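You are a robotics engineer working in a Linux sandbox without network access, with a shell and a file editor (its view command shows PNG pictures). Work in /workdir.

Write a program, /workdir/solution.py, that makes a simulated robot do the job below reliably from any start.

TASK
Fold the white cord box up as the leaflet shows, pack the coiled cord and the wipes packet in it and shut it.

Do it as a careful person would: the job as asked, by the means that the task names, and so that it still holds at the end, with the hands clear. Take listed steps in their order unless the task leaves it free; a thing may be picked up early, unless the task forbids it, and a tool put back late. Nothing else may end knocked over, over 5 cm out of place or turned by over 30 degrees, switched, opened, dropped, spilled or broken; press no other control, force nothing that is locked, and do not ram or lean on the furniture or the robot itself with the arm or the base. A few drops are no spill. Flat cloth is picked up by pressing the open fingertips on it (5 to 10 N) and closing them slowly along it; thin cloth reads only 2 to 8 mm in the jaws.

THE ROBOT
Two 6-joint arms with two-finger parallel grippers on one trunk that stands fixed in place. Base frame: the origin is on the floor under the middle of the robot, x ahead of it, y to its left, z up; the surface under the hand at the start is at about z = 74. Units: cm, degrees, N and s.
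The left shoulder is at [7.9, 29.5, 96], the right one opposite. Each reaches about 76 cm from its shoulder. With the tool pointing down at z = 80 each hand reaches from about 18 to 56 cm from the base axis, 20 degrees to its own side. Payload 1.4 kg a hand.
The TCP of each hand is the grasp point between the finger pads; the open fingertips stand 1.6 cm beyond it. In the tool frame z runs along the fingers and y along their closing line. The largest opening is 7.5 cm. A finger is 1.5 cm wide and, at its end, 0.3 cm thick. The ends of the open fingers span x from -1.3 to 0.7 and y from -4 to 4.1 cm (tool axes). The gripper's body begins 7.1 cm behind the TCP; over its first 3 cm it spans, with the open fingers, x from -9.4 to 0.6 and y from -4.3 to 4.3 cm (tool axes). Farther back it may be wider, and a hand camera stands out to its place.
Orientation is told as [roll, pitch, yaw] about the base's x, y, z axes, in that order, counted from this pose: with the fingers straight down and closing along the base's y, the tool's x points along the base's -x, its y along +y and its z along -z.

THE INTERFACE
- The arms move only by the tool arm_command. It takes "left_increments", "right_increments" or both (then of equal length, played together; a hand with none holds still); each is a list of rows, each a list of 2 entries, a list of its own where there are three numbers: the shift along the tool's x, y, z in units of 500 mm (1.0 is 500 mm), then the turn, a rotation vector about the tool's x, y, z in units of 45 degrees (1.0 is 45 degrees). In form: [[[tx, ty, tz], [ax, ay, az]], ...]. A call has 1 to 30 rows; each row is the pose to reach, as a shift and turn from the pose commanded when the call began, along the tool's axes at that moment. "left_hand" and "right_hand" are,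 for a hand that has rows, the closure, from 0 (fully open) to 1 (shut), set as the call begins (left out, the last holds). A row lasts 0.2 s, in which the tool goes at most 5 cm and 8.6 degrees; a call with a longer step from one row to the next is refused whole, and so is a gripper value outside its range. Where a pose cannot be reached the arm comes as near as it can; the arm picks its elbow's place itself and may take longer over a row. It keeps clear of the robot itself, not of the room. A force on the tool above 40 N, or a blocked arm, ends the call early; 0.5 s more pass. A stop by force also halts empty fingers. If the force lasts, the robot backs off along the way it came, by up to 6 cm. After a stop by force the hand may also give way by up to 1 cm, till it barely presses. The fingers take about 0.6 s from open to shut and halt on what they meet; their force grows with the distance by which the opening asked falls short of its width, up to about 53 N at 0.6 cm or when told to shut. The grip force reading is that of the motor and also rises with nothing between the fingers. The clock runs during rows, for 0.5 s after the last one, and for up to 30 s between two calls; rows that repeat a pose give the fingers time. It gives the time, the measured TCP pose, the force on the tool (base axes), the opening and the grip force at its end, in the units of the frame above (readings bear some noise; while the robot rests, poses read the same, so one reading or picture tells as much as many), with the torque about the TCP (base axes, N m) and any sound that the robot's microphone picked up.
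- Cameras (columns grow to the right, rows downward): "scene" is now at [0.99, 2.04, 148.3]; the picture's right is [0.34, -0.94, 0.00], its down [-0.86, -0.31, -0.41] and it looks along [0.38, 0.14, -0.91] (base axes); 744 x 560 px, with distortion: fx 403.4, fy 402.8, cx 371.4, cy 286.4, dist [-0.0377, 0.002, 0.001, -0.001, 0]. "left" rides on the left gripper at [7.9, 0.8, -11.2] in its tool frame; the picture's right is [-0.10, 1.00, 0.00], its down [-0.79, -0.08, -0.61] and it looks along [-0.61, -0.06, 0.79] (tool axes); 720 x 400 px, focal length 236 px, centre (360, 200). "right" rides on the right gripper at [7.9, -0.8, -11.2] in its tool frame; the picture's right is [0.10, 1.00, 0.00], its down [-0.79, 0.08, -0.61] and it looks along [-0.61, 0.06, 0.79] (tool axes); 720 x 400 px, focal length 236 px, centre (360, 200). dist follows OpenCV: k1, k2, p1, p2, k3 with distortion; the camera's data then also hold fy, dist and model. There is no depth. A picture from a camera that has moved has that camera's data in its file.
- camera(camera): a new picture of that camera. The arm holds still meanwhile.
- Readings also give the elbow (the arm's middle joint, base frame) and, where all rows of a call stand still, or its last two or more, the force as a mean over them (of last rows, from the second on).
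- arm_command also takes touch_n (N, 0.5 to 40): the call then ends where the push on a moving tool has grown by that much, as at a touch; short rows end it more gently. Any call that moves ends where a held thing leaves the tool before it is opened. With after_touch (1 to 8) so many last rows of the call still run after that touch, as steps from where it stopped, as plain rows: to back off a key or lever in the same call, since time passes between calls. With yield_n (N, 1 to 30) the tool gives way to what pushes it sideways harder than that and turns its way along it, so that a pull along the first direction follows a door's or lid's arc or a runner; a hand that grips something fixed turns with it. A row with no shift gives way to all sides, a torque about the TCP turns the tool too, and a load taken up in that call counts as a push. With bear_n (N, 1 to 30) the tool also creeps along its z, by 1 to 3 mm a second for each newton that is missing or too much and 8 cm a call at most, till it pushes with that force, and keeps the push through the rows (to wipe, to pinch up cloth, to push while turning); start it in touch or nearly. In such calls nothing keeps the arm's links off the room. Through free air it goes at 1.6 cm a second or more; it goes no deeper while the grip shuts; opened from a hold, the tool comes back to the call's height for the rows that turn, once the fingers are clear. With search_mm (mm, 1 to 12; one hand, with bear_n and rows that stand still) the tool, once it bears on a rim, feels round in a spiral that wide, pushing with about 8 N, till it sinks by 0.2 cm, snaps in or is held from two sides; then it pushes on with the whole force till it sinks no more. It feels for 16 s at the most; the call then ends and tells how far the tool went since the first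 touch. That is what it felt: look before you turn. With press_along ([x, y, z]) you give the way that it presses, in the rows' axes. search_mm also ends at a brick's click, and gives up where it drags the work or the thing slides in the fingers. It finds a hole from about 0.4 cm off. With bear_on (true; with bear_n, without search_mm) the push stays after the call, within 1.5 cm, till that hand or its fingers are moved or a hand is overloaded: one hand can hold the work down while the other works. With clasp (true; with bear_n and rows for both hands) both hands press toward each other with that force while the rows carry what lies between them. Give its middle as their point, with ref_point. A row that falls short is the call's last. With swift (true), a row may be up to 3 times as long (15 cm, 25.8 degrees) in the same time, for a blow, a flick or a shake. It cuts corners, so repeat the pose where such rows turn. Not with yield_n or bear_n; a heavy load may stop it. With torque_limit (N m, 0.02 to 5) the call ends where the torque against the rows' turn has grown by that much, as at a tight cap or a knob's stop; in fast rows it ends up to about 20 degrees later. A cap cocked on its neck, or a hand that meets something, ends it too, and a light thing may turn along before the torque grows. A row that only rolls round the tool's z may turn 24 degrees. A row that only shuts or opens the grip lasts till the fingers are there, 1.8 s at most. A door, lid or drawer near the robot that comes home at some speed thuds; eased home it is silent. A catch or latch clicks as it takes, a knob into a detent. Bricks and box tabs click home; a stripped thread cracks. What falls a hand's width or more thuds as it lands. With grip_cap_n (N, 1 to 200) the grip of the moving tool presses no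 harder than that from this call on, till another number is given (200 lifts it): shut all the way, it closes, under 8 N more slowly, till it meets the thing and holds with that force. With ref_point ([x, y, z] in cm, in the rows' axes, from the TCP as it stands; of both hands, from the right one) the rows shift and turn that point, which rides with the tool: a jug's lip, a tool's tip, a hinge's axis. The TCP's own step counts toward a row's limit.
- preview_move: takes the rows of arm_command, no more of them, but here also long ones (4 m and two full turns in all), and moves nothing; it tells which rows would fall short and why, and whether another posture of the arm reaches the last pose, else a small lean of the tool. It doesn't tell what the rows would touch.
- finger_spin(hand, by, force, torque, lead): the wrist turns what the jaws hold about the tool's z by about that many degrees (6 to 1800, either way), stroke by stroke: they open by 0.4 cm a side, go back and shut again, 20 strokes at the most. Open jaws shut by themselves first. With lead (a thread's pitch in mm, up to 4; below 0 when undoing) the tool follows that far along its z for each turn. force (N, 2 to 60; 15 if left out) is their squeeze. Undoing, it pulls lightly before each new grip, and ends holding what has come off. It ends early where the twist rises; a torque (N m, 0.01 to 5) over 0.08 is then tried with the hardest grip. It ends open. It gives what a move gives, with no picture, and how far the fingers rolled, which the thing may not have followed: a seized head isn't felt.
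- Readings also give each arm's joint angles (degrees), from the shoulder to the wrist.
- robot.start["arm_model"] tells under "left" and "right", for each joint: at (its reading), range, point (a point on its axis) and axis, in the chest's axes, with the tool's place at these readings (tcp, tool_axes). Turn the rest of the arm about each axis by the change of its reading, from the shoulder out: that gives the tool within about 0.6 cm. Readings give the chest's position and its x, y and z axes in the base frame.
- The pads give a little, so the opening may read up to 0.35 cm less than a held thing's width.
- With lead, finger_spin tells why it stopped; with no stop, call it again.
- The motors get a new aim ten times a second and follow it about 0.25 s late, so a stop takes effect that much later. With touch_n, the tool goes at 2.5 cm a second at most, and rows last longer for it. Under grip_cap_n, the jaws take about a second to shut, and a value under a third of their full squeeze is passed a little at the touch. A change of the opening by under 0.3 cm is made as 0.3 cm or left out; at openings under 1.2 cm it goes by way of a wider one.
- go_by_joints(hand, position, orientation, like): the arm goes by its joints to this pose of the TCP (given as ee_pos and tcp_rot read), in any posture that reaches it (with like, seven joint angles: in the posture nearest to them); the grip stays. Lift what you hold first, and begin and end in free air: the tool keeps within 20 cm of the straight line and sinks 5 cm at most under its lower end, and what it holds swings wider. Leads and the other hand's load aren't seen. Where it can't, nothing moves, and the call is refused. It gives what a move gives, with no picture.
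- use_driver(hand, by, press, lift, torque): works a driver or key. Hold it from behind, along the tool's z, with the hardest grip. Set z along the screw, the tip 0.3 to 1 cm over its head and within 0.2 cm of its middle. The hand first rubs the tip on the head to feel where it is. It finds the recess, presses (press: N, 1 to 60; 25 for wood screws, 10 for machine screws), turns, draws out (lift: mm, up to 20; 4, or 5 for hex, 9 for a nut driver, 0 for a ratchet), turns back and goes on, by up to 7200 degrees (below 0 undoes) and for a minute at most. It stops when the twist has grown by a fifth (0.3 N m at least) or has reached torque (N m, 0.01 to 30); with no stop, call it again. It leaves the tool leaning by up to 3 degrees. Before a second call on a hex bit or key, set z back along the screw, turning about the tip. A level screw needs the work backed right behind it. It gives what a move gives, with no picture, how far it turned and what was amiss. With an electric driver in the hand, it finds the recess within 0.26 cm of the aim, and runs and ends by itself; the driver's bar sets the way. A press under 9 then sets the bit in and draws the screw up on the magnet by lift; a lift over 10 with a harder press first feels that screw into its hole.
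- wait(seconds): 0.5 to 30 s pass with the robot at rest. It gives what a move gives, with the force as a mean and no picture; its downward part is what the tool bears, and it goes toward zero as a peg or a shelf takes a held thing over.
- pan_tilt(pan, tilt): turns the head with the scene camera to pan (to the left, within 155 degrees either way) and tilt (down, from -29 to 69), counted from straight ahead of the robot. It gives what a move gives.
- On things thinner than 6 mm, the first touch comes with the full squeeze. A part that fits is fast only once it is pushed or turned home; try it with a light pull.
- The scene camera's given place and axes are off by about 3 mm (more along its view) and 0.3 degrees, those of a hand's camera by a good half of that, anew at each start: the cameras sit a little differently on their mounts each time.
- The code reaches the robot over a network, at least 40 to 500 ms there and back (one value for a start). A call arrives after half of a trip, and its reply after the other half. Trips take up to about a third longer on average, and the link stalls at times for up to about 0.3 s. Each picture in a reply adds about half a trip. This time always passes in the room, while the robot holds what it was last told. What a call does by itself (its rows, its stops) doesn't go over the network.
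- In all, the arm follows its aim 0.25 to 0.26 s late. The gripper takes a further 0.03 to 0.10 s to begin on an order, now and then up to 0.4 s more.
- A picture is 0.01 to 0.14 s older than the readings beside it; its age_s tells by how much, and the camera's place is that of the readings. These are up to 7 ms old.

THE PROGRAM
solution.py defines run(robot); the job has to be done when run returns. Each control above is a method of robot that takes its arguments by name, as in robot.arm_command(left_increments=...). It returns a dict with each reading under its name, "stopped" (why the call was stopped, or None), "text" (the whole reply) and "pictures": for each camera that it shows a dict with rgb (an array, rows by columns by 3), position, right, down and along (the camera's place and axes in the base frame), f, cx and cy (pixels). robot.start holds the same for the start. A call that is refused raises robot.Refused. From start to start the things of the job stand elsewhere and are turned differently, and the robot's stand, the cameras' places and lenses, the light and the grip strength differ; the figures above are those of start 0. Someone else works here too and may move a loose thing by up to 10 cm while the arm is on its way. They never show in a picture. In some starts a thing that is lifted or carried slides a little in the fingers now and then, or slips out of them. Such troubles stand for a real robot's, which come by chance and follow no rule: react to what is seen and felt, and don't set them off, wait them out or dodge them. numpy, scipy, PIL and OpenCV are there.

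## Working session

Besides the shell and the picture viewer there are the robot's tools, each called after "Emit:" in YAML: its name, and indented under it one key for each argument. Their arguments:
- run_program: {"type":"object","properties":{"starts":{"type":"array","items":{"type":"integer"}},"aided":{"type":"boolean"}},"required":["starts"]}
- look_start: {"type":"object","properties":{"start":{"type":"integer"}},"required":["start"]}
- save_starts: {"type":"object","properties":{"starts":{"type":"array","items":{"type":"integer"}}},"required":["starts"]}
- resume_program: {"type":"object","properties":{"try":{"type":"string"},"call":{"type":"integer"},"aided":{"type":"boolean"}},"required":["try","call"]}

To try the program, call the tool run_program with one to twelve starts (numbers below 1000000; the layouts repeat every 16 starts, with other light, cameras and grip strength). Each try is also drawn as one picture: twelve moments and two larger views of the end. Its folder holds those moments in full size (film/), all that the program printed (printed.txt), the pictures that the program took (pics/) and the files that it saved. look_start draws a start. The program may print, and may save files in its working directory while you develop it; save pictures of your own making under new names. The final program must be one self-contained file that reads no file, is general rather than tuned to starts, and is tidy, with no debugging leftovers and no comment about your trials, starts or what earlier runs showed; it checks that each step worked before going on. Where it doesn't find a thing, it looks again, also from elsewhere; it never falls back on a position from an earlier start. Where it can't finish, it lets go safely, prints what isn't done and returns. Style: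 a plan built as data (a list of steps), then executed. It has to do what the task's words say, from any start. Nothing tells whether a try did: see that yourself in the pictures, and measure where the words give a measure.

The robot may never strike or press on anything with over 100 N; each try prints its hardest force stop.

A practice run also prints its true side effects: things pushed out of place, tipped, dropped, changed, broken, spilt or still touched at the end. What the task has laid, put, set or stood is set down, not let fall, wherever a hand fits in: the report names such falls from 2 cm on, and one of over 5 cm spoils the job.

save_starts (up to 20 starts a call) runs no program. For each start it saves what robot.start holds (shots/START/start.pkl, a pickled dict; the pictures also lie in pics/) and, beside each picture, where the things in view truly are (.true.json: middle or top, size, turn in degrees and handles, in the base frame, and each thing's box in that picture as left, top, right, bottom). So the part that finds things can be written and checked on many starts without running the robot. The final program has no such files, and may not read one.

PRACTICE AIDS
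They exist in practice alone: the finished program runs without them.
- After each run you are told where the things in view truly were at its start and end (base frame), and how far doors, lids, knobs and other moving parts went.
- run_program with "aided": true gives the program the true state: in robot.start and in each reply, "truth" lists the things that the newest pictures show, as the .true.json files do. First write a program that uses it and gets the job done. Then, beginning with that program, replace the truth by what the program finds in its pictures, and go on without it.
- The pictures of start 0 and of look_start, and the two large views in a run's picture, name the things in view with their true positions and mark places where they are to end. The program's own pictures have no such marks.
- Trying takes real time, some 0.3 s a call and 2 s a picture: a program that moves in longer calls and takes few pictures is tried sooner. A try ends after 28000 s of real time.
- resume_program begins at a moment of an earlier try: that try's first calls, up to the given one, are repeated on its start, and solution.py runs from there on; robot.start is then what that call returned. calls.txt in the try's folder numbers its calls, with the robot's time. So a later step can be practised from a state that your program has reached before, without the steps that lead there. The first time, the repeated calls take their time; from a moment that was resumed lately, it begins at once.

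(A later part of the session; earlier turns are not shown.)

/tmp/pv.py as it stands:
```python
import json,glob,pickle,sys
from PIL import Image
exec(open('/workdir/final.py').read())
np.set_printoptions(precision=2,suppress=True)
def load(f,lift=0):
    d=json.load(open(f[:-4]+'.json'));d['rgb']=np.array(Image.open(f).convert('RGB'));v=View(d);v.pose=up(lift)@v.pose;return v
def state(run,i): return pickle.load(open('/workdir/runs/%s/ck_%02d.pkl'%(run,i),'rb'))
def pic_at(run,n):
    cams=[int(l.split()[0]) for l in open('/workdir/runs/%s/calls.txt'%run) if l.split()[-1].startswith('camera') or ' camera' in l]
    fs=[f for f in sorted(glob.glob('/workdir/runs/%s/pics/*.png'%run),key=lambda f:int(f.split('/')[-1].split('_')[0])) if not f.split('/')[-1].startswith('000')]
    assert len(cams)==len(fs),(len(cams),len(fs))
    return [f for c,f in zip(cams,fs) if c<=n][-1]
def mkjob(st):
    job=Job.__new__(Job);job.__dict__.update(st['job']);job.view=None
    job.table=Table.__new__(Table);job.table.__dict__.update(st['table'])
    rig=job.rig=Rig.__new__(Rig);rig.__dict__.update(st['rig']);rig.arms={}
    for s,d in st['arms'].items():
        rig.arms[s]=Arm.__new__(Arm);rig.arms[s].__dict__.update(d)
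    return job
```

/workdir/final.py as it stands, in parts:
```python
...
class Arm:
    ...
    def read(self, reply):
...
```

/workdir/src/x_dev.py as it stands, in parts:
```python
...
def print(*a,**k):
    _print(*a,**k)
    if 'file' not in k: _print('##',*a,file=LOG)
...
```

```bash
cd /workdir; for s in 32 33 34 35 36 43; do echo == $s; grep "tuck_flap:130[46]" runs/078_start$s/log.txt | python3 -c "
import sys,re
L=sys.stdin.read().splitlines()
k=[i for i,l in enumerate(L) if ':1306' in l][0]
for l in L[k-6:k+4]:
    print(l.split()[0],l.split()[1][-4:],re.search(r' l\(.*w[0-9.]+',l).group(0),re.findall(r'[BDP]\d+',l.split('|')[1]))
"; done
```

```text
== 32
621 1304  l(-0.1 -2.0 7.4) e(-0.1 0.1 -0.5) p(0 3 -4) w4.05 | Ls89 Rs89 Lb89 Rb89 F90 T82 I98 B85 D72 Lw90 Rw89 ['B85', 'D72', 'P106']
622 1304  l(-0.0 -2.0 7.5) e(-0.0 0.1 -0.3) p(0 3 -1) w4.05 | Ls89 Rs89 Lb89 Rb89 F90 T82 I98 B84 D72 Lw90 Rw88 ['B84', 'D72', 'P106']
623 1304  l(-0.0 -2.0 7.5) e(-0.0 0.1 -0.3) p(1 3 -1) w4.05 | Ls89 Rs89 Lb89 Rb89 F90 T82 I98 B85 D72 Lw90 Rw88 ['B85', 'D72', 'P107']
624 1304  l(-0.0 -1.9 7.4) e(-0.0 -0.0 0.4) p(1 3 -1) w4.48 | Ls89 Rs89 Lb89 Rb89 F89 T82 I98 B84 D71 Lw90 Rw88 ['B84', 'D71', 'P104']
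625 1304  l(-0.1 -2.0 6.8) e(-0.1 -0.1 -0.1) p(0 3 -3) w4.48 | Ls89 Rs89 Lb89 Rb89 F89 T82 I98 B85 D74 Lw90 Rw88 ['B85', 'D74', 'P104']
626 1304  l(-0.1 -1.9 6.0) e(-0.1 -0.0 -0.1) p(0 3 -3) w5.21 | Ls89 Rs89 Lb89 Rb89 F89 T82 I98 B86 D78 Lw90 Rw88 ['B86', 'D78', 'P103']
627 1306  l(-0.1 -1.6 6.1) e(-0.1 0.9 -0.0) p(0 3 -3) w5.84 | Ls89 Rs89 Lb89 Rb89 F90 T82 I98 B86 D78 Lw89 Rw88 ['B86', 'D78', 'P101']
628 1306  l(-0.1 -1.9 5.7) e(-0.1 0.6 -0.3) p(0 1 -3) w5.85 | Ls89 Rs89 Lb89 Rb89 F90 T82 I98 B86 D81 Lw89 Rw88 ['B86', 'D81', 'P97']
629 1306  l(-0.2 -2.1 5.8) e(-0.2 0.4 -0.3) p(0 1 -2) w5.86 | Ls89 Rs89 Lb89 Rb89 F90 T82 I98 B86 D81 Lw89 Rw88 ['B86', 'D81', 'P96']
630 1306  l(0.1 -2.5 6.1) e(0.1 0.0 0.0) p(0 0 -1) w5.81 | Ls89 Rs89 Lb89 Rb89 F90 T82 I98 B86 D81 Lw89 Rw88 ['B86', 'D81', 'P93']
== 33
634 1304  l(0.0 -2.1 8.9) e(0.0 -0.1 -0.1) p(-0 3 -1) w3.60 | Ls89 Rs89 Lb89 Rb89 F90 T81 I98 B84 D68 Lw88 Rw88 ['B84', 'D68', 'P107']
635 1304  l(-0.0 -2.0 8.1) e(-0.0 0.0 0.2) p(-0 3 -1) w4.05 | Ls89 Rs89 Lb89 Rb89 F90 T81 I98 B84 D69 Lw88 Rw88 ['B84', 'D69', 'P110']
636 1304  l(-0.1 -1.9 7.4) e(-0.1 0.0 0.4) p(-0 3 -1) w4.45 | Ls89 Rs89 Lb89 Rb89 F90 T81 I98 B85 D72 Lw88 Rw88 ['B85', 'D72', 'P110']
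637 1304  l(-0.0 -1.9 7.3) e(-0.0 0.0 0.3) p(-0 3 -4) w4.45 | Ls89 Rs89 Lb89 Rb89 F90 T81 I98 B85 D73 Lw88 Rw88 ['B85', 'D73', 'P110']
638 1304  l(-0.0 -1.9 7.0) e(-0.0 -0.0 0.0) p(-0 3 -3) w4.45 | Ls89 Rs89 Lb89 Rb89 F90 T81 I98 B85 D74 Lw88 Rw88 ['B85', 'D74', 'P110']
639 1304  l(-0.0 -1.9 5.9) e(-0.0 -0.0 -0.2) p(-0 3 -3) w5.30 | Ls89 Rs89 Lb89 Rb89 F90 T81 I98 B86 D81 Lw88 Rw88 ['B86', 'D81', 'P107']
640 1306  l(-0.1 -1.8 6.1) e(-0.1 0.7 0.0) p(-0 3 -3) w5.81 | Ls89 Rs89 Lb89 Rb89 F90 T81 I98 B86 D80 Lw88 Rw88 ['B86', 'D80', 'P101']
641 1306  l(-0.1 -2.0 5.9) e(-0.1 0.5 -0.2) p(-0 1 -3) w5.81 | Ls89 Rs89 Lb89 Rb89 F90 T81 I98 B86 D82 Lw88 Rw88 ['B86', 'D82', 'P98']
642 1306  l(-0.2 -2.2 5.9) e(-0.2 0.3 -0.1) p(-0 1 -3) w5.85 | Ls89 Rs89 Lb89 Rb89 F90 T81 I98 B86 D82 Lw88 Rw88 ['B86', 'D82', 'P97']
643 1306  l(-0.2 -2.3 5.8) e(-0.2 0.2 -0.2) p(-0 0 -2) w5.85 | Ls89 Rs89 Lb89 Rb89 F90 T81 I98 B86 D82 Lw88 Rw88 ['B86', 'D82', 'P96']
== 34
598 1304  l(0.0 -1.8 6.8) e(0.0 0.1 -0.1) p(-1 3 -1) w4.49 | Ls90 Rs90 Lb89 Rb89 F90 T83 I96 B85 D75 Lw88 Rw88 ['B85', 'D75', 'P115']
599 1304  l(-0.1 -1.4 6.5) e(-0.1 0.4 0.4) p(-1 3 -1) w5.23 | Ls90 Rs90 Lb89 Rb89 F90 T83 I96 B85 D74 Lw88 Rw88 ['B85', 'D74', 'P114']
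600 1304  l(-0.2 -1.5 6.4) e(-0.2 0.3 0.3) p(-0 3 -3) w5.23 | Ls90 Rs90 Lb89 Rb89 F90 T83 I96 B85 D74 Lw88 Rw88 ['B85', 'D74', 'P114']
601 1304  l(-0.2 -1.7 5.8) e(-0.2 0.1 -0.3) p(-0 2 -5) w5.23 | Ls90 Rs90 Lb89 Rb89 F90 T83 I96 B86 D78 Lw88 Rw88 ['B86', 'D78', 'P112']
602 1304  l(-0.1 -1.6 5.9) e(-0.1 0.2 -0.2) p(-0 2 -3) w5.23 | Ls90 Rs90 Lb89 Rb89 F90 T83 I96 B86 D79 Lw88 Rw88 ['B86', 'D79', 'P112']
603 1304  l(-0.0 -2.0 6.3) e(-0.0 -0.1 0.2) p(-0 2 -1) w5.21 | Ls90 Rs90 Lb89 Rb89 F90 T83 I96 B85 D77 Lw88 Rw88 ['B85', 'D77', 'P106']
604 1306  l(-0.1 -1.9 6.5) e(-0.1 0.6 0.4) p(-0 2 -1) w5.84 | Ls90 Rs90 Lb89 Rb89 F91 T83 I96 B85 D76 Lw88 Rw88 ['B85', 'D76', 'P98']
605 1306  l(-0.1 -2.2 6.0) e(-0.1 0.3 -0.1) p(-0 0 -3) w5.82 | Ls90 Rs90 Lb89 Rb89 F90 T83 I96 B86 D80 Lw88 Rw88 ['B86', 'D80', 'P94']
606 1306  l(-0.2 -2.4 5.9) e(-0.2 0.1 -0.2) p(-0 0 -2) w5.82 | Ls90 Rs90 Lb89 Rb89 F90 T83 I96 B86 D81 Lw88 Rw88 ['B86', 'D81', 'P94']
607 1306  l(0.1 -2.2 6.0) e(0.1 0.3 -0.1) p(0 -0 -2) w5.82 | Ls90 Rs90 Lb89 Rb89 F90 T83 I96 B86 D81 Lw88 Rw88 ['B86', 'D81', 'P94']
== 35
599 1304  l(0.1 -2.3 7.5) e(0.1 -0.2 -0.3) p(1 2 -2) w4.06 | Ls89 Rs89 Lb89 Rb89 F90 T82 I97 B85 D73 Lw89 Rw88 ['B85', 'D73', 'P101']
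600 1304  l(0.1 -2.2 7.6) e(0.1 -0.1 -0.2) p(1 2 -1) w4.06 | Ls89 Rs89 Lb89 Rb89 F90 T82 I97 B85 D73 Lw89 Rw88 ['B85', 'D73', 'P104']
601 1304  l(0.2 -2.1 7.6) e(0.2 -0.0 -0.2) p(0 2 -0) w4.06 | Ls89 Rs89 Lb89 Rb89 F90 T82 I97 B85 D72 Lw89 Rw88 ['B85', 'D72', 'P108']
602 1304  l(0.1 -1.8 7.1) e(0.1 0.1 0.1) p(0 2 -0) w4.49 | Ls89 Rs89 Lb89 Rb89 F90 T82 I97 B85 D74 Lw89 Rw88 ['B85', 'D74', 'P109']
603 1304  l(0.1 -1.7 6.5) e(0.1 0.1 0.4) p(0 2 -0) w5.22 | Ls89 Rs89 Lb89 Rb89 F90 T82 I97 B85 D75 Lw89 Rw88 ['B85', 'D75', 'P106']
604 1304  l(0.1 -1.9 6.1) e(0.1 -0.0 0.0) p(0 2 -4) w5.22 | Ls89 Rs89 Lb89 Rb89 F90 T82 I97 B86 D78 Lw89 Rw88 ['B86', 'D78', 'P104']
605 1306  l(0.0 -2.0 5.6) e(0.0 0.6 -0.5) p(0 2 -4) w5.83 | Ls89 Rs89 Lb89 Rb89 F90 T82 I97 B86 D83 Lw89 Rw88 ['B86', 'D83', 'P94']
606 1306  l(-0.0 -2.1 5.6) e(-0.0 0.4 -0.5) p(-0 1 -3) w5.83 | Ls89 Rs89 Lb89 Rb89 F90 T82 I97 B86 D84 Lw89 Rw88 ['B86', 'D84', 'P92']
607 1306  l(-0.2 -2.4 5.6) e(-0.2 0.2 -0.4) p(-0 0 -1) w5.80 | Ls89 Rs89 Lb89 Rb89 F90 T82 I97 B86 D84 Lw89 Rw88 ['B86', 'D84', 'P92']
608 1306  l(-0.2 -2.3 6.1) e(-0.2 0.3 0.0) p(-0 -0 1) w5.80 | Ls89 Rs89 Lb89 Rb89 F90 T82 I97 B86 D84 Lw89 Rw88 ['B86', 'D84', 'P92']
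== 36
577 1304  l(-0.1 -2.2 6.9) e(-0.1 -0.3 -0.1) p(-0 2 -3) w4.49 | Ls89 Rs89 Lb89 Rb89 F90 T81 I98 B85 D76 Lw90 Rw88 ['B85', 'D76', 'P100']
578 1304  l(-0.0 -2.2 6.8) e(-0.0 -0.3 -0.1) p(-0 3 -3) w4.49 | Ls89 Rs89 Lb89 Rb89 F90 T81 I98 B85 D76 Lw90 Rw88 ['B85', 'D76', 'P102']
579 1304  l(-0.0 -2.0 6.7) e(-0.0 -0.1 -0.3) p(0 3 -4) w4.49 | Ls89 Rs89 Lb89 Rb89 F90 T81 I98 B86 D77 Lw89 Rw88 ['B86', 'D77', 'P106']
580 1304  l(-0.0 -2.0 6.8) e(-0.0 -0.1 -0.1) p(0 4 -3) w4.49 | Ls89 Rs89 Lb89 Rb89 F90 T81 I98 B85 D77 Lw89 Rw88 ['B85', 'D77', 'P107']
581 1304  l(-0.0 -1.6 6.2) e(-0.0 0.3 0.1) p(0 4 -3) w5.21 | Ls89 Rs89 Lb89 Rb89 F90 T81 I98 B86 D78 Lw89 Rw88 ['B86', 'D78', 'P110']
582 1304  l(-0.1 -1.6 6.1) e(-0.1 0.2 -0.0) p(0 3 -4) w5.21 | Ls89 Rs89 Lb89 Rb89 F90 T81 I98 B86 D78 Lw89 Rw88 ['B86', 'D78', 'P110']
583 1306  l(-0.1 -1.5 6.1) e(-0.1 1.0 0.0) p(0 3 -4) w5.84 | Ls89 Rs89 Lb89 Rb89 F90 T81 I98 B86 D79 Lw89 Rw88 ['B86', 'D79', 'P103']
584 1306  l(-0.1 -1.8 5.9) e(-0.1 0.8 -0.2) p(-0 1 -3) w5.85 | Ls89 Rs89 Lb89 Rb89 F90 T81 I98 B86 D81 Lw89 Rw88 ['B86', 'D81', 'P100']
585 1306  l(-0.1 -2.3 6.1) e(-0.1 0.3 0.1) p(-0 0 -3) w5.82 | Ls89 Rs89 Lb89 Rb89 F90 T81 I98 B86 D80 Lw89 Rw88 ['B86', 'D80', 'P94']
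586 1306  l(-0.1 -2.3 5.9) e(-0.1 0.2 -0.2) p(-0 -0 -4) w5.82 | Ls89 Rs89 Lb89 Rb89 F90 T82 I98 B86 D82 Lw89 Rw88 ['B86', 'D82', 'P93']
== 43
604 1304  l(-0.0 -2.0 7.2) e(-0.0 0.1 -0.6) p(-0 3 -2) w4.02 | Ls89 Rs89 Lb89 Rb89 F90 T81 I98 B85 D74 Lw89 Rw88 ['B85', 'D74', 'P111']
605 1304  l(0.0 -1.9 7.7) e(0.0 0.1 -0.1) p(-0 3 -1) w4.02 | Ls89 Rs89 Lb89 Rb89 F90 T81 I98 B85 D72 Lw89 Rw88 ['B85', 'D72', 'P111']
606 1304  l(-0.1 -1.6 7.3) e(-0.1 0.4 0.4) p(-0 3 -1) w4.46 | Ls89 Rs89 Lb89 Rb89 F90 T81 I98 B84 D72 Lw89 Rw88 ['B84', 'D72', 'P114']
607 1304  l(-0.1 -1.5 7.2) e(-0.1 0.4 0.2) p(-1 3 -3) w4.46 | Ls89 Rs89 Lb89 Rb89 F90 T81 I98 B85 D72 Lw89 Rw88 ['B85', 'D72', 'P114']
608 1304  l(-0.1 -1.8 6.9) e(-0.1 0.1 -0.0) p(-1 2 -5) w4.46 | Ls89 Rs89 Lb89 Rb89 F90 T81 I98 B85 D74 Lw89 Rw88 ['B85', 'D74', 'P114']
609 1304  l(-0.1 -1.9 5.9) e(-0.1 -0.0 -0.2) p(-1 2 -5) w5.21 | Ls89 Rs89 Lb89 Rb89 F90 T81 I98 B86 D80 Lw88 Rw88 ['B86', 'D80', 'P105']
610 1306  l(-0.2 -2.0 5.5) e(-0.2 0.6 -0.6) p(-1 2 -5) w5.83 | Ls89 Rs89 Lb89 Rb89 F90 T81 I98 B86 D85 Lw88 Rw88 ['B86', 'D85', 'P95']
611 1306  l(-0.2 -2.0 5.5) e(-0.2 0.5 -0.6) p(-0 1 -3) w5.83 | Ls89 Rs89 Lb89 Rb89 F90 T81 I98 B86 D85 Lw88 Rw88 ['B86', 'D85', 'P94']
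612 1306  l(-0.3 -2.3 5.6) e(-0.3 0.3 -0.4) p(-0 0 -1) w5.83 | Ls89 Rs89 Lb89 Rb89 F90 T81 I98 B86 D85 Lw88 Rw88 ['B86', 'D85', 'P93']
613 1306  l(-0.0 -2.2 5.8) e(-0.0 0.4 -0.3) p(0 0 0) w5.83 | Ls89 Rs89 Lb89 Rb89 F90 T81 I98 B86 D85 Lw88 Rw88 ['B86', 'D85', 'P93']
```

```bash
cd /workdir; grep -n "LOC\|^##\|====" runs/078_start35/log.txt | tail -16 | cut -c1-230; grep -n "LOC\|^##\|====" runs/078_start32/log.txt | tail -12 | cut -c1-230; python3 - <<'E'
exec(open('/tmp/pv.py').read())
for r,n in (('078_start35',625),('078_start32',644),('078_start38',615)):
    print(pic_at(r,n))
E
```

```text
633:==== end 19 False Ls89 T82 B87 D90 Lw89 | 33.7 3.8 74.1 y90.0 t0 C(36.9 4.3 75.1 y161 t0) W(28.7 3.4 75.1 y-91 t0)
634:##   at call 633 Ls89 T82 B87 D90 Lw89 | 33.7 3.8 74.1 y90.0 t0
635:==== step 19 shut the lid call 633 t 1643
636:## Could not shut the lid: the box is not to be seen.
638:==== end 19 False Ls89 T82 B87 D90 Lw89 | 33.7 3.8 74.1 y90.0 t0 C(36.9 4.3 75.1 y161 t0) W(28.7 3.4 75.1 y-91 t0)
639:##   at call 645 Ls89 T82 B87 D90 Lw89 | 33.7 3.8 74.1 y90.0 t0
640:==== step 19 shut the lid call 645 t 1668
641:## Could not shut the lid: the box is not to be seen.
643:==== end 19 False Ls89 T82 B87 D90 Lw89 | 33.7 3.8 74.1 y90.0 t0 C(36.9 4.3 75.1 y161 t0) W(28.7 3.4 75.1 y-91 t0)
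644:##   at call 657 Ls89 T82 B87 D90 Lw89 | 33.7 3.8 74.1 y90.0 t0
645:==== step 19 shut the lid call 657 t 1692
646:663 LOC 33.9 3.6 y89.8 Ls95 Rs92 Lf77 Rf82 Lb90 Rb90 F88 T77 I99 B86 D90 Lw88 Rw88 P90 || Ls89 T82 B87 D90 Lw89 Rw88 C(36.9 4.3 75.1 y161 t0) W(28.7 3.4 75.1 y-91 t0)
656:677 LOC 34.0 4.2 y89.7 Ls91 Rs96 Lf77 Rf82 Lb90 Rb90 F81 T77 I99 B94 D89 Lw88 Rw88 P90 || Ls90 T82 B88 D95 Lw89 C(36.9 4.3 75.1 y161 t0) W(28.7 3.4 75.1 y-91 t0)
657:==== end 19 True Ls90 T82 B88 D95 Lw89 C(36.9 4.3 75.1 y161 t0) W(28.7 3.4 75.1 y-91 t0)
658:## The box is folded, packed and shut.
659:## calls 677 Ls90 T82 B88 D95 Lw89 C(36.9 4.3 75.1 y161 t0) W(28.7 3.4 75.1 y-91 t0) [(383, 'click, click')]
602:591 LOC 34.0 3.6 y90.5 Ls92 Rs88 Lf87 Rf83 Lb90 Rb79 F88 T74 I99 B36 D-1 Lw89 Rw89 P52 || Lb91 B34 Lw90 Rw89 P52 | 34.4 3.5 74.1 y90.9 t0 C(37.2 3.7 75.1 y159 t0) W(29.5 3.2 75.1 y90 t0)
604:593 LOC 34.1 3.7 y90.6 Ls113 Rs88 Lf87 Rf83 Lb89 Rb79 F87 T74 I99 B37 D-2 Lw89 Rw89 P53 || Ls89 Rs89 Lb91 Rb91 F89 T81 I98 B34 Lw90 Rw89 P52 | 34.4 3.5 74.1 y90.5 t0 C(37.2 3.7 75.1 y159 t0) W(29.5 3.2 75.1 y90 t0)
654:643 LOC 65.4 -4.4 y-11.3 Ls105 Rs89 Lf94 Rf82 Lb91 Rb75 F88 T74 I99 B49 D4 Lw89 Rw81 P63 || Ls89 F89 T82 B87 D89 Lw89 C(37.2 3.7 75.1 y159 t0) W(29.5 3.2 75.1 y90 t0)
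655:## Could not shut the lid: the flap has not gone in.
657:==== end 19 False Ls89 F89 T82 B87 D89 Lw89 C(37.2 3.7 75.1 y159 t0) W(29.5 3.2 75.1 y90 t0)
658:##   at call 646 Ls89 F89 T82 B87 D89 Lw89
659:==== step 19 shut the lid call 646 t 1520
660:647 LOC 65.4 -4.4 y-11.3 Ls104 Rs89 Lf94 Rf82 Lb91 Rb75 F89 T74 I99 B56 D46 Lw89 Rw81 P60 || Ls89 F89 T82 B87 D89 Lw89 C(37.2 3.7 75.1 y159 t0) W(29.5 3.2 75.1 y90 t0)
661:## Could not shut the lid: the right arm cannot reach [60. -3. 84.].
663:==== end 19 False Ls89 F89 T82 B87 D89 Lw89 C(37.2 3.7 75.1 y159 t0) W(29.5 3.2 75.1 y90 t0)
664:##   at call 650 Ls89 F89 T82 B87 D89 Lw89
665:## calls 650 Ls89 F89 T82 B87 D89 Lw89 C(37.2 3.7 75.1 y159 t0) W(29.5 3.2 75.1 y90 t0) [(385, 'click, click')]
/workdir/runs/078_start35/pics/665_scene.png
/workdir/runs/078_start32/pics/684_scene.png
/workdir/runs/078_start38/pics/656_scene.png
```

```bash
cd /workdir; wc -l src/*.py; cat src/e_rig.py src/f_job.py
```

```text
   97 src/a_geom.py
  160 src/b_arm.py
  116 src/c_card.py
  268 src/d_see.py
  174 src/e_rig.py
  195 src/f_job.py
  316 src/g_fold.py
  280 src/h_pack.py
   60 src/i_plan.py
  118 src/x_dev.py
 1784 total


# ---------------------------------------------------------------- both arms and the cameras

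def finger_pose(tip, rotation, offset=(0, 0, 0)):
    """Tool pose that puts the fingertips' middle (plus an offset in tool axes) at a point."""
    return pose(np.asarray(tip, float) - rotation @ (np.array([0, 0, TIP]) + offset), rotation)


class Spot:
    """A pose of the real fingers, and the force that they exert there."""

    def __init__(self, tool, push=(0, 0, 0)):
        self.pose = tool
        self.push = np.asarray(push, float)


class Rig:
    """Moves the real fingers to poses in the room, and takes pictures."""

    def __init__(self, robot):
        self.robot = robot
        self.arms = {side: Arm(side, robot.start) for side in HANDS}
        self.target = {side: arm.true_pose() for side, arm in self.arms.items()}
        self.head = None
        self.camera_lift = 0.0
        self.clicks = 0
        self.berth = BERTH                  # grows while a step is tried again, if a hand has come too near
        self.carrying = False               # whether it matters when a held thing leaves the jaws

    def take(self, reply):
        for arm in self.arms.values():
            arm.read(reply)
        return self.listen(reply)

    def listen(self, reply):
        self.clicks += sum(line.count("click") for line in re.findall(r"heard.*", reply["text"]))
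        return reply

    def wait(self, seconds):
        self.take(self.robot.wait(seconds=seconds))

    def start_over(self):
        """Aim from where the hands are, with no push."""
        for side, arm in self.arms.items():
            arm.aim, arm.lead, arm.push = arm.q.copy(), np.zeros(6), np.zeros(3)
            self.target[side] = arm.true_pose()

    def go_home(self, side, position):
        """Go by the joints to a place in free air, fingers down. This sets the commanded pose anew after a move fell short."""
        self.take(self.robot.go_by_joints(hand=side, position=position.tolist(), orientation=[0, 0, 0], like=self.robot.start[side + "_joint angles"]))
        self.arms[side].command = pose(position, DOWN)
        self.start_over()

    def send(self, commands, grips=None, **options):
        """Play lists of nominal poses, one list a hand."""
        count = max(len(rows) for rows in commands.values())
        rows = {side: poses + poses[-1:] * (count - len(poses)) for side, poses in commands.items()}
        last = {side: self.arms[side].command for side in rows}
        fine = {side: [] for side in rows}
        for i in range(count):
            parts = {side: between(last[side], rows[side][i], 4.8, 8.2) for side in rows}
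            for side, part in parts.items():
                fine[side] += part + part[-1:] * (max(map(len, parts.values())) - len(part))
                last[side] = rows[side][i]
        while any(fine.values()):
            call = dict(options)
            for side, poses in fine.items():
                rows = [inverse(self.arms[side].command) @ row for row in poses[:30]]
                call[side + "_increments"] = [[(row[:3, 3] / 50).tolist(), (to_rotvec(row[:3, :3]) / 45).tolist()] for row in rows]
                if grips and side in grips:
                    call[side + "_hand"] = float(np.clip(1 - grips[side] / 7.5, 0, 1))
            reply = self.take(self.robot.arm_command(**call))
            for side, poses in fine.items():
                self.arms[side].command = poses[:30][-1]
            stopped = reply["stopped"] or next(iter(re.findall(r".*out of reach.*", reply["text"])), None)
            if not stopped:
                fine = {side: poses[30:] for side, poses in fine.items()}
                continue
            fine = {side: fine.get(side, [self.arms[side].command]) for side in (HANDS if reply["stopped"] else fine)}
            self.berth += 0.7 * ("robot's body" in stopped)
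            for side in fine:
                self.arms[side].command = self.arms[side].reading
            if "left the tool" not in stopped or self.carrying:
                raise Failure("a move was cut short: " + stopped)
            row = int(re.search(r"row (\d+)", stopped).group(1))
            return self.send({side: poses[row - 1:] or poses[-1:] for side, poses in fine.items()}, grips, **options)

    def move(self, ways, grips=None, step=2.5, swing=6.0, rest=0, **options):
        """Take each hand through its list of spots. grips: opening in cm, set as the move begins."""
        commands = {}
        for side, way in ways.items():
            arm, last = self.arms[side], self.target[side]
            path, pushes = [], [arm.push]
            for spot in way:
                part = between(last, spot.pose, step, swing)
                part += part[-1:] * (int(np.linalg.norm(spot.push - pushes[-1]) / 3) + 1 - len(part))
                path += part
                pushes += list(np.linspace(pushes[-1], spot.push, len(part) + 1)[1:])
                last = spot.pose
            commands[side] = arm.commands(path, pushes[1:])
            commands[side] += commands[side][-1:] * rest
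            self.target[side] = last
        self.send(commands, grips, **options)

    def grip(self, side, opening, **options):
        """Open or shut the fingers, and wait till they have come to rest. Gives the opening reached."""
        arm = self.arms[side]
        for attempt in range(6):
            before = arm.width
            self.send({side: [arm.command] * 3}, {side: opening}, **options)
            if abs(arm.width - opening) < 0.35 or attempt and abs(arm.width - before) < 0.05:
                break
        return arm.width

    def settle(self, *sides, within=0.2):
        """In free air, nudge the joints till the fingertips are at their target."""
        for _ in range(5):
            off = [side for side in sides if np.linalg.norm(self.tip_error(side)) > within]
            if not off:
                break
            self.send({side: [self.arms[side].correct()] * 2 for side in off})

    def press_to(self, side, tool, opening, limit, within=0.2):
        """Take the fingertips to a pose against the card's spring, pushing as hard as it takes, up to a limit."""
        arm = self.arms[side]
        self.move({side: [Spot(tool, arm.push)]}, {side: opening}, step=0.5)
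        for _ in range(4):
            if np.linalg.norm(self.tip_error(side)) < within:
                break
            self.send({side: [arm.adapt(limit)] * 2})

    def tip_error(self, side):
        return apply(self.arms[side].true_pose(), (0, 0, TIP)) - apply(self.target[side], (0, 0, TIP))

    def scene_view(self, head):
        if head != self.head:
            self.take(self.robot.pan_tilt(pan=head[0], tilt=head[1]))
            self.wait(0.5)
            self.head = head
        view = View(self.listen(self.robot.camera(camera="scene"))["pictures"]["scene"])
        view.pose = up(self.camera_lift) @ view.pose
        return view

    def hand_view(self, side):
        self.wait(0.5)
        arm, view = self.arms[side], View(self.listen(self.robot.camera(camera=side))["pictures"][side])
        view.pose = arm.seen_pose(arm.q, arm.play, arm.error) @ inverse(arm.reading) @ view.pose
        return view

    def sight(self, side, box, angles):
        """Learn where a hand really is from its picture of the card. Tells if the picture served."""
        arm, view = self.arms[side], self.hand_view(side)
        guess = arm.seen_pose(arm.q, arm.play, arm.error)
        mount, outline = inverse(guess) @ view.pose, Outline(box, angles, view.pose[:3, 3])
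        points = outline.points(box, angles)
        points = points[:, view.inside(view.project(points[0])) & ~outline.ridge]
        ridge = np.zeros(points.shape[1], bool)

        def fit(start):
            def draw(x):
                return view.project(points, start @ small_pose(x) @ mount)
            x, covariance = fit_edges(view, draw, ridge, np.array([4, 4, 4, 1, 1, 1.0]), (30, 20, 10, 5, 3, 2, 2))
            return *support(view, draw(x), ridge), start @ small_pose(x), covariance
        if len(ridge) < 60:
            return False
        starts = product((0, -4, 4), (0, -4, 4), *[(0,)] * 4) if len(arm.sightings) < 2 else [np.zeros(6)]
        borne, belied, seen, covariance = max((fit(guess @ small_pose(start)) for start in starts), key=lambda f: f[0] - f[1])
        if borne < max(50, 8 * belied, 0.4 * len(ridge)):
            return False
        covariance = 4 * covariance + np.diag([0.12, 0.12, 0.12, 0.05, 0.05, 0.05]) ** 2
        arm.sightings.append((arm.q, arm.play, seen, np.linalg.cholesky(np.linalg.inv(covariance)).T))
        arm.learn()
        return True


# ---------------------------------------------------------------- moving about the box
# Spots are written for the left hand, in a frame at the box whose first axis points away from the robot;
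# for the right hand they are mirrored.

OTHER = {"left": "right", "right": "left"}
ASIDE = {side: pose((30, 35 * SIGN[side], 100), DOWN) for side in HANDS}
HEAD_TURNS = ((3, 60), (20, 65), (-14, 65))
FAR_CORNER = (-0.6, -0.17, 0)               # of the shut fingertips, in tool axes
NO_PUSH = (0, 0, 0)
ELBOW_BENT = 40                             # degrees; a straighter arm is hard to steer


def lean(roll=0, pitch=0, yaw=0):
    """Fingers down, then yawed, pitched (below 0: pointing ahead) and rolled (below 0: pointing inward)."""
    return turn((1, 0, 0), roll) @ turn((0, 1, 0), pitch) @ turn((0, 0, 1), yaw) @ DOWN


def mirror(side):
    return np.diag([1.0, SIGN[side], 1.0, 1.0])


def back(distance):
    """In tool axes, a step back along the fingers."""
    return pose((0, 0, -distance))


def tip_height(tool):
    return apply(tool, (0, 0, TIP))[2] - TABLE_Z


def polar(radius, degrees):
    return radius * np.array([np.cos(np.radians(degrees)), np.sin(np.radians(degrees))])


def steps(first, last, spacing):
    return np.linspace(first, last, int(np.ceil(abs(last - first) / spacing)) + 1)


def expect(condition, otherwise):
    if not condition:
        raise Failure(otherwise)


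class Hands:
    """Keeps track of the box, and moves the hands about it."""

    def __init__(self, robot):
        self.rig = Rig(robot)
        self.box = None
        self.angles = {}                    # of the folds made so far
        self.guesses = []                   # other angles that the step in hand may have left
        self.view = None

    def locate(self):
        """Find the box near where it was, else anywhere, else with the head turned."""
        for head in HEAD_TURNS:
            self.view = view = self.rig.scene_view(head)
            shapes = [{**self.angles, **guess} for guess in [{}] + self.guesses]
            if self.box is None:
                found = search_box(view, {}, (38, 5), range(-180, 180, 6))
            else:
                yaws = heading(self.box) + np.arange(-90, 91, 6)
                found = (best_of(track_box(view, self.box, shape) for shape in shapes)
                         or best_of(search_box(view, shape, self.box[:2, 3], yaws) for shape in shapes))
            if found:
                _, self.box, self.angles = found
                return
        raise Failure("the box is not to be seen")

    def measure(self, name):
        """The angle of a fold in the last picture."""
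        self.angles[name] = scan_fold(self.view, self.box, self.angles, name)
        return self.angles[name]

    def confirm(self, name, low, high):
        """With the hands aside, see that a fold rests between two angles."""
        self.aside()
        self.locate()
        angle = self.angles.get(name, 0)
        expect(low <= angle <= high or low <= self.measure(name) <= high, "the %s rests at %.0f degrees" % (name, angle))

    @property
    def frame(self):
        return self.box @ flat_pose(0, 0, -90 if "left back ear" in self.angles and heading(self.box) > 45 else 0)

    def spot(self, side, tip, rotation, push=NO_PUSH, offset=(0, 0, 0)):
        frame = self.frame @ mirror(side)
        return Spot(frame @ finger_pose(tip, rotation, offset) @ mirror(side), frame[:3, :3] @ push)

    def grip_at(self, side, tip, rotation):
        """The same, as a tool pose in the box frame."""
        return inverse(self.box) @ self.spot(side, tip, rotation).pose

    def go(self, side, *way, **options):
        """way: (tip, rotation[, push[, offset]]) for each spot."""
        self.rig.move({side: [self.spot(side, *spot) for spot in way]}, **options)

    def follow(self, side, tools, **options):
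        self.rig.move({side: [Spot(tool) for tool in tools]}, **options)

    def reachable(self, side, *tools):
        arm = self.rig.arms[side]
        return all(miss < 0.1 and q[2] > ELBOW_BENT and arm.clearance(q) > self.rig.berth
                   for q, miss in (arm.joints_for(tool, arm.aim) for tool in tools))

    def leant(self, side, tool, most):
        """The pose, leant about the fingertips toward the shoulder or away from the stand till it is in reach; or None."""
        tip = apply(tool, (0, 0, TIP))
        axes = np.cross(tip - self.rig.arms[side].points[0], (0, 0, 1)), (0, 1, 0)
        tools = (hinge_pose(tip, axis, angle) @ tool for angle in np.arange(0, most + 1, 2) for axis in axes)
        return next((tool for tool in tools if self.reachable(side, tool)), None)

    def within_reach(self, side, tool):
        leant = self.leant(side, tool, 40)
        expect(leant is not None, "the %s arm cannot reach %s" % (side, np.round(tool[:3, 3])))
        return leant

    def first_reachable(self, side, angles, tools):
        """The first of these angles for which the hand can reach all of tools(angle)."""
        angle = next((angle for angle in angles if self.reachable(side, *tools(angle))), None)
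        expect(angle is not None, "the %s arm cannot follow the fold" % side)
        return angle

    def ease(self, side):
        if self.rig.arms[side].push.any():
            self.follow(side, [self.rig.target[side]])

    def retreat(self, side, tools):
        """Stop pushing, and go by these poses as far as the arm reaches."""
        self.ease(side)
        tools = list(takewhile(lambda tool: tool is not None, (self.leant(side, tool, 40) for tool in tools)))
        if tools:
            self.follow(side, tools, step=2)

    def rise(self, side, height=8):
        """Go straight up till the fingertips are this high over the table."""
        tool = self.rig.target[side]
        self.retreat(side, [up(lift) @ tool for lift in steps(0, max(0, height - tip_height(tool)), 2)[1:]])

    def withdraw(self, side, distance):
        """Draw the fingers back along themselves."""
        self.retreat(side, [self.rig.target[side] @ back(length) for length in steps(0, distance, 2)[1:]])

    def free_height(self, side):
        """At which the fingertips pass over all that lies between the box and the hand's place aside."""
        return 19 if side == "left" and self.angles.get("back wall", 0) > 15 else 8

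    def come_over(self, side, tool, **options):
        """Come from aside till the hand is some way above this pose."""
        heights = max(self.free_height(side), tip_height(tool) + 7), tip_height(tool) + 7
        tools = [self.within_reach(side, up(height - tip_height(tool)) @ tool) for height in heights]
        self.follow(side, tools, step=3, swing=8, **options)

    def aside(self, *sides):
        """Take these hands, or both, out of the way and out of the picture."""
        sides = [side for side in sides or HANDS if not np.allclose(self.rig.target[side], ASIDE[side])]
        for side in sides:
            self.rise(side, self.free_height(side))
        if sides:
            self.rig.move({side: [Spot(ASIDE[side])] for side in sides}, step=4, swing=8)

    def approach(self, ways, opening):
        """Go by poses in the box frame, one list a hand, and see that the box has not been moved meanwhile."""
        self.rig.move({side: [Spot(self.within_reach(side, self.box @ tool)) for tool in way] for side, way in ways.items()},
                      {side: opening for side in ways}, step=4, swing=8)
        before = self.box
        self.locate()
        expect(close_to(before, self.box, 1.5, 5), "the box has been moved")

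    def hold(self, side, u, v, rotation, force, inward=0):
        """Press the card to the table with the shut fingertips, and see where the box is then."""
        self.approach({side: [up(7.7) @ self.grip_at(side, (u, v, 0.3), rotation)]}, 0)
        self.hold_at_once(side, u, v, rotation, force, inward)

    def hold_at_once(self, side, u, v, rotation, force, inward=0):
        """The same without a look beforehand, for a box that lies aslant on the other hand's fingertips."""
        spot = self.spot(side, (u, v, 0.3), rotation, (0, -inward, -force))
        tool = self.within_reach(side, spot.pose)
        self.rise(side)
        self.follow(side, [self.within_reach(side, up(height) @ tool) for height in (7.7, 1.7)], grips={side: 0})
        self.rig.move({side: [Spot(up(-0.1) @ tool), Spot(tool, (0, 0, -force)), Spot(tool, spot.push)]}, step=0.5)
        self.locate()

    def take_wall(self, side, grip, opening, force):
        """Come down on a standing wall and pinch it. grip: the tool's pose in the box frame."""
        self.approach({side: [up(6) @ grip]}, opening)
        self.follow(side, [self.box @ grip])
        self.rig.settle(side)
        self.rig.grip(side, 0, grip_cap_n=force)
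        self.check_pinch(side, "wall")

    def check_pinch(self, side, name):
        expect(0.08 < self.rig.arms[side].width < 1.5, "the %s is not between the fingers" % name)
```

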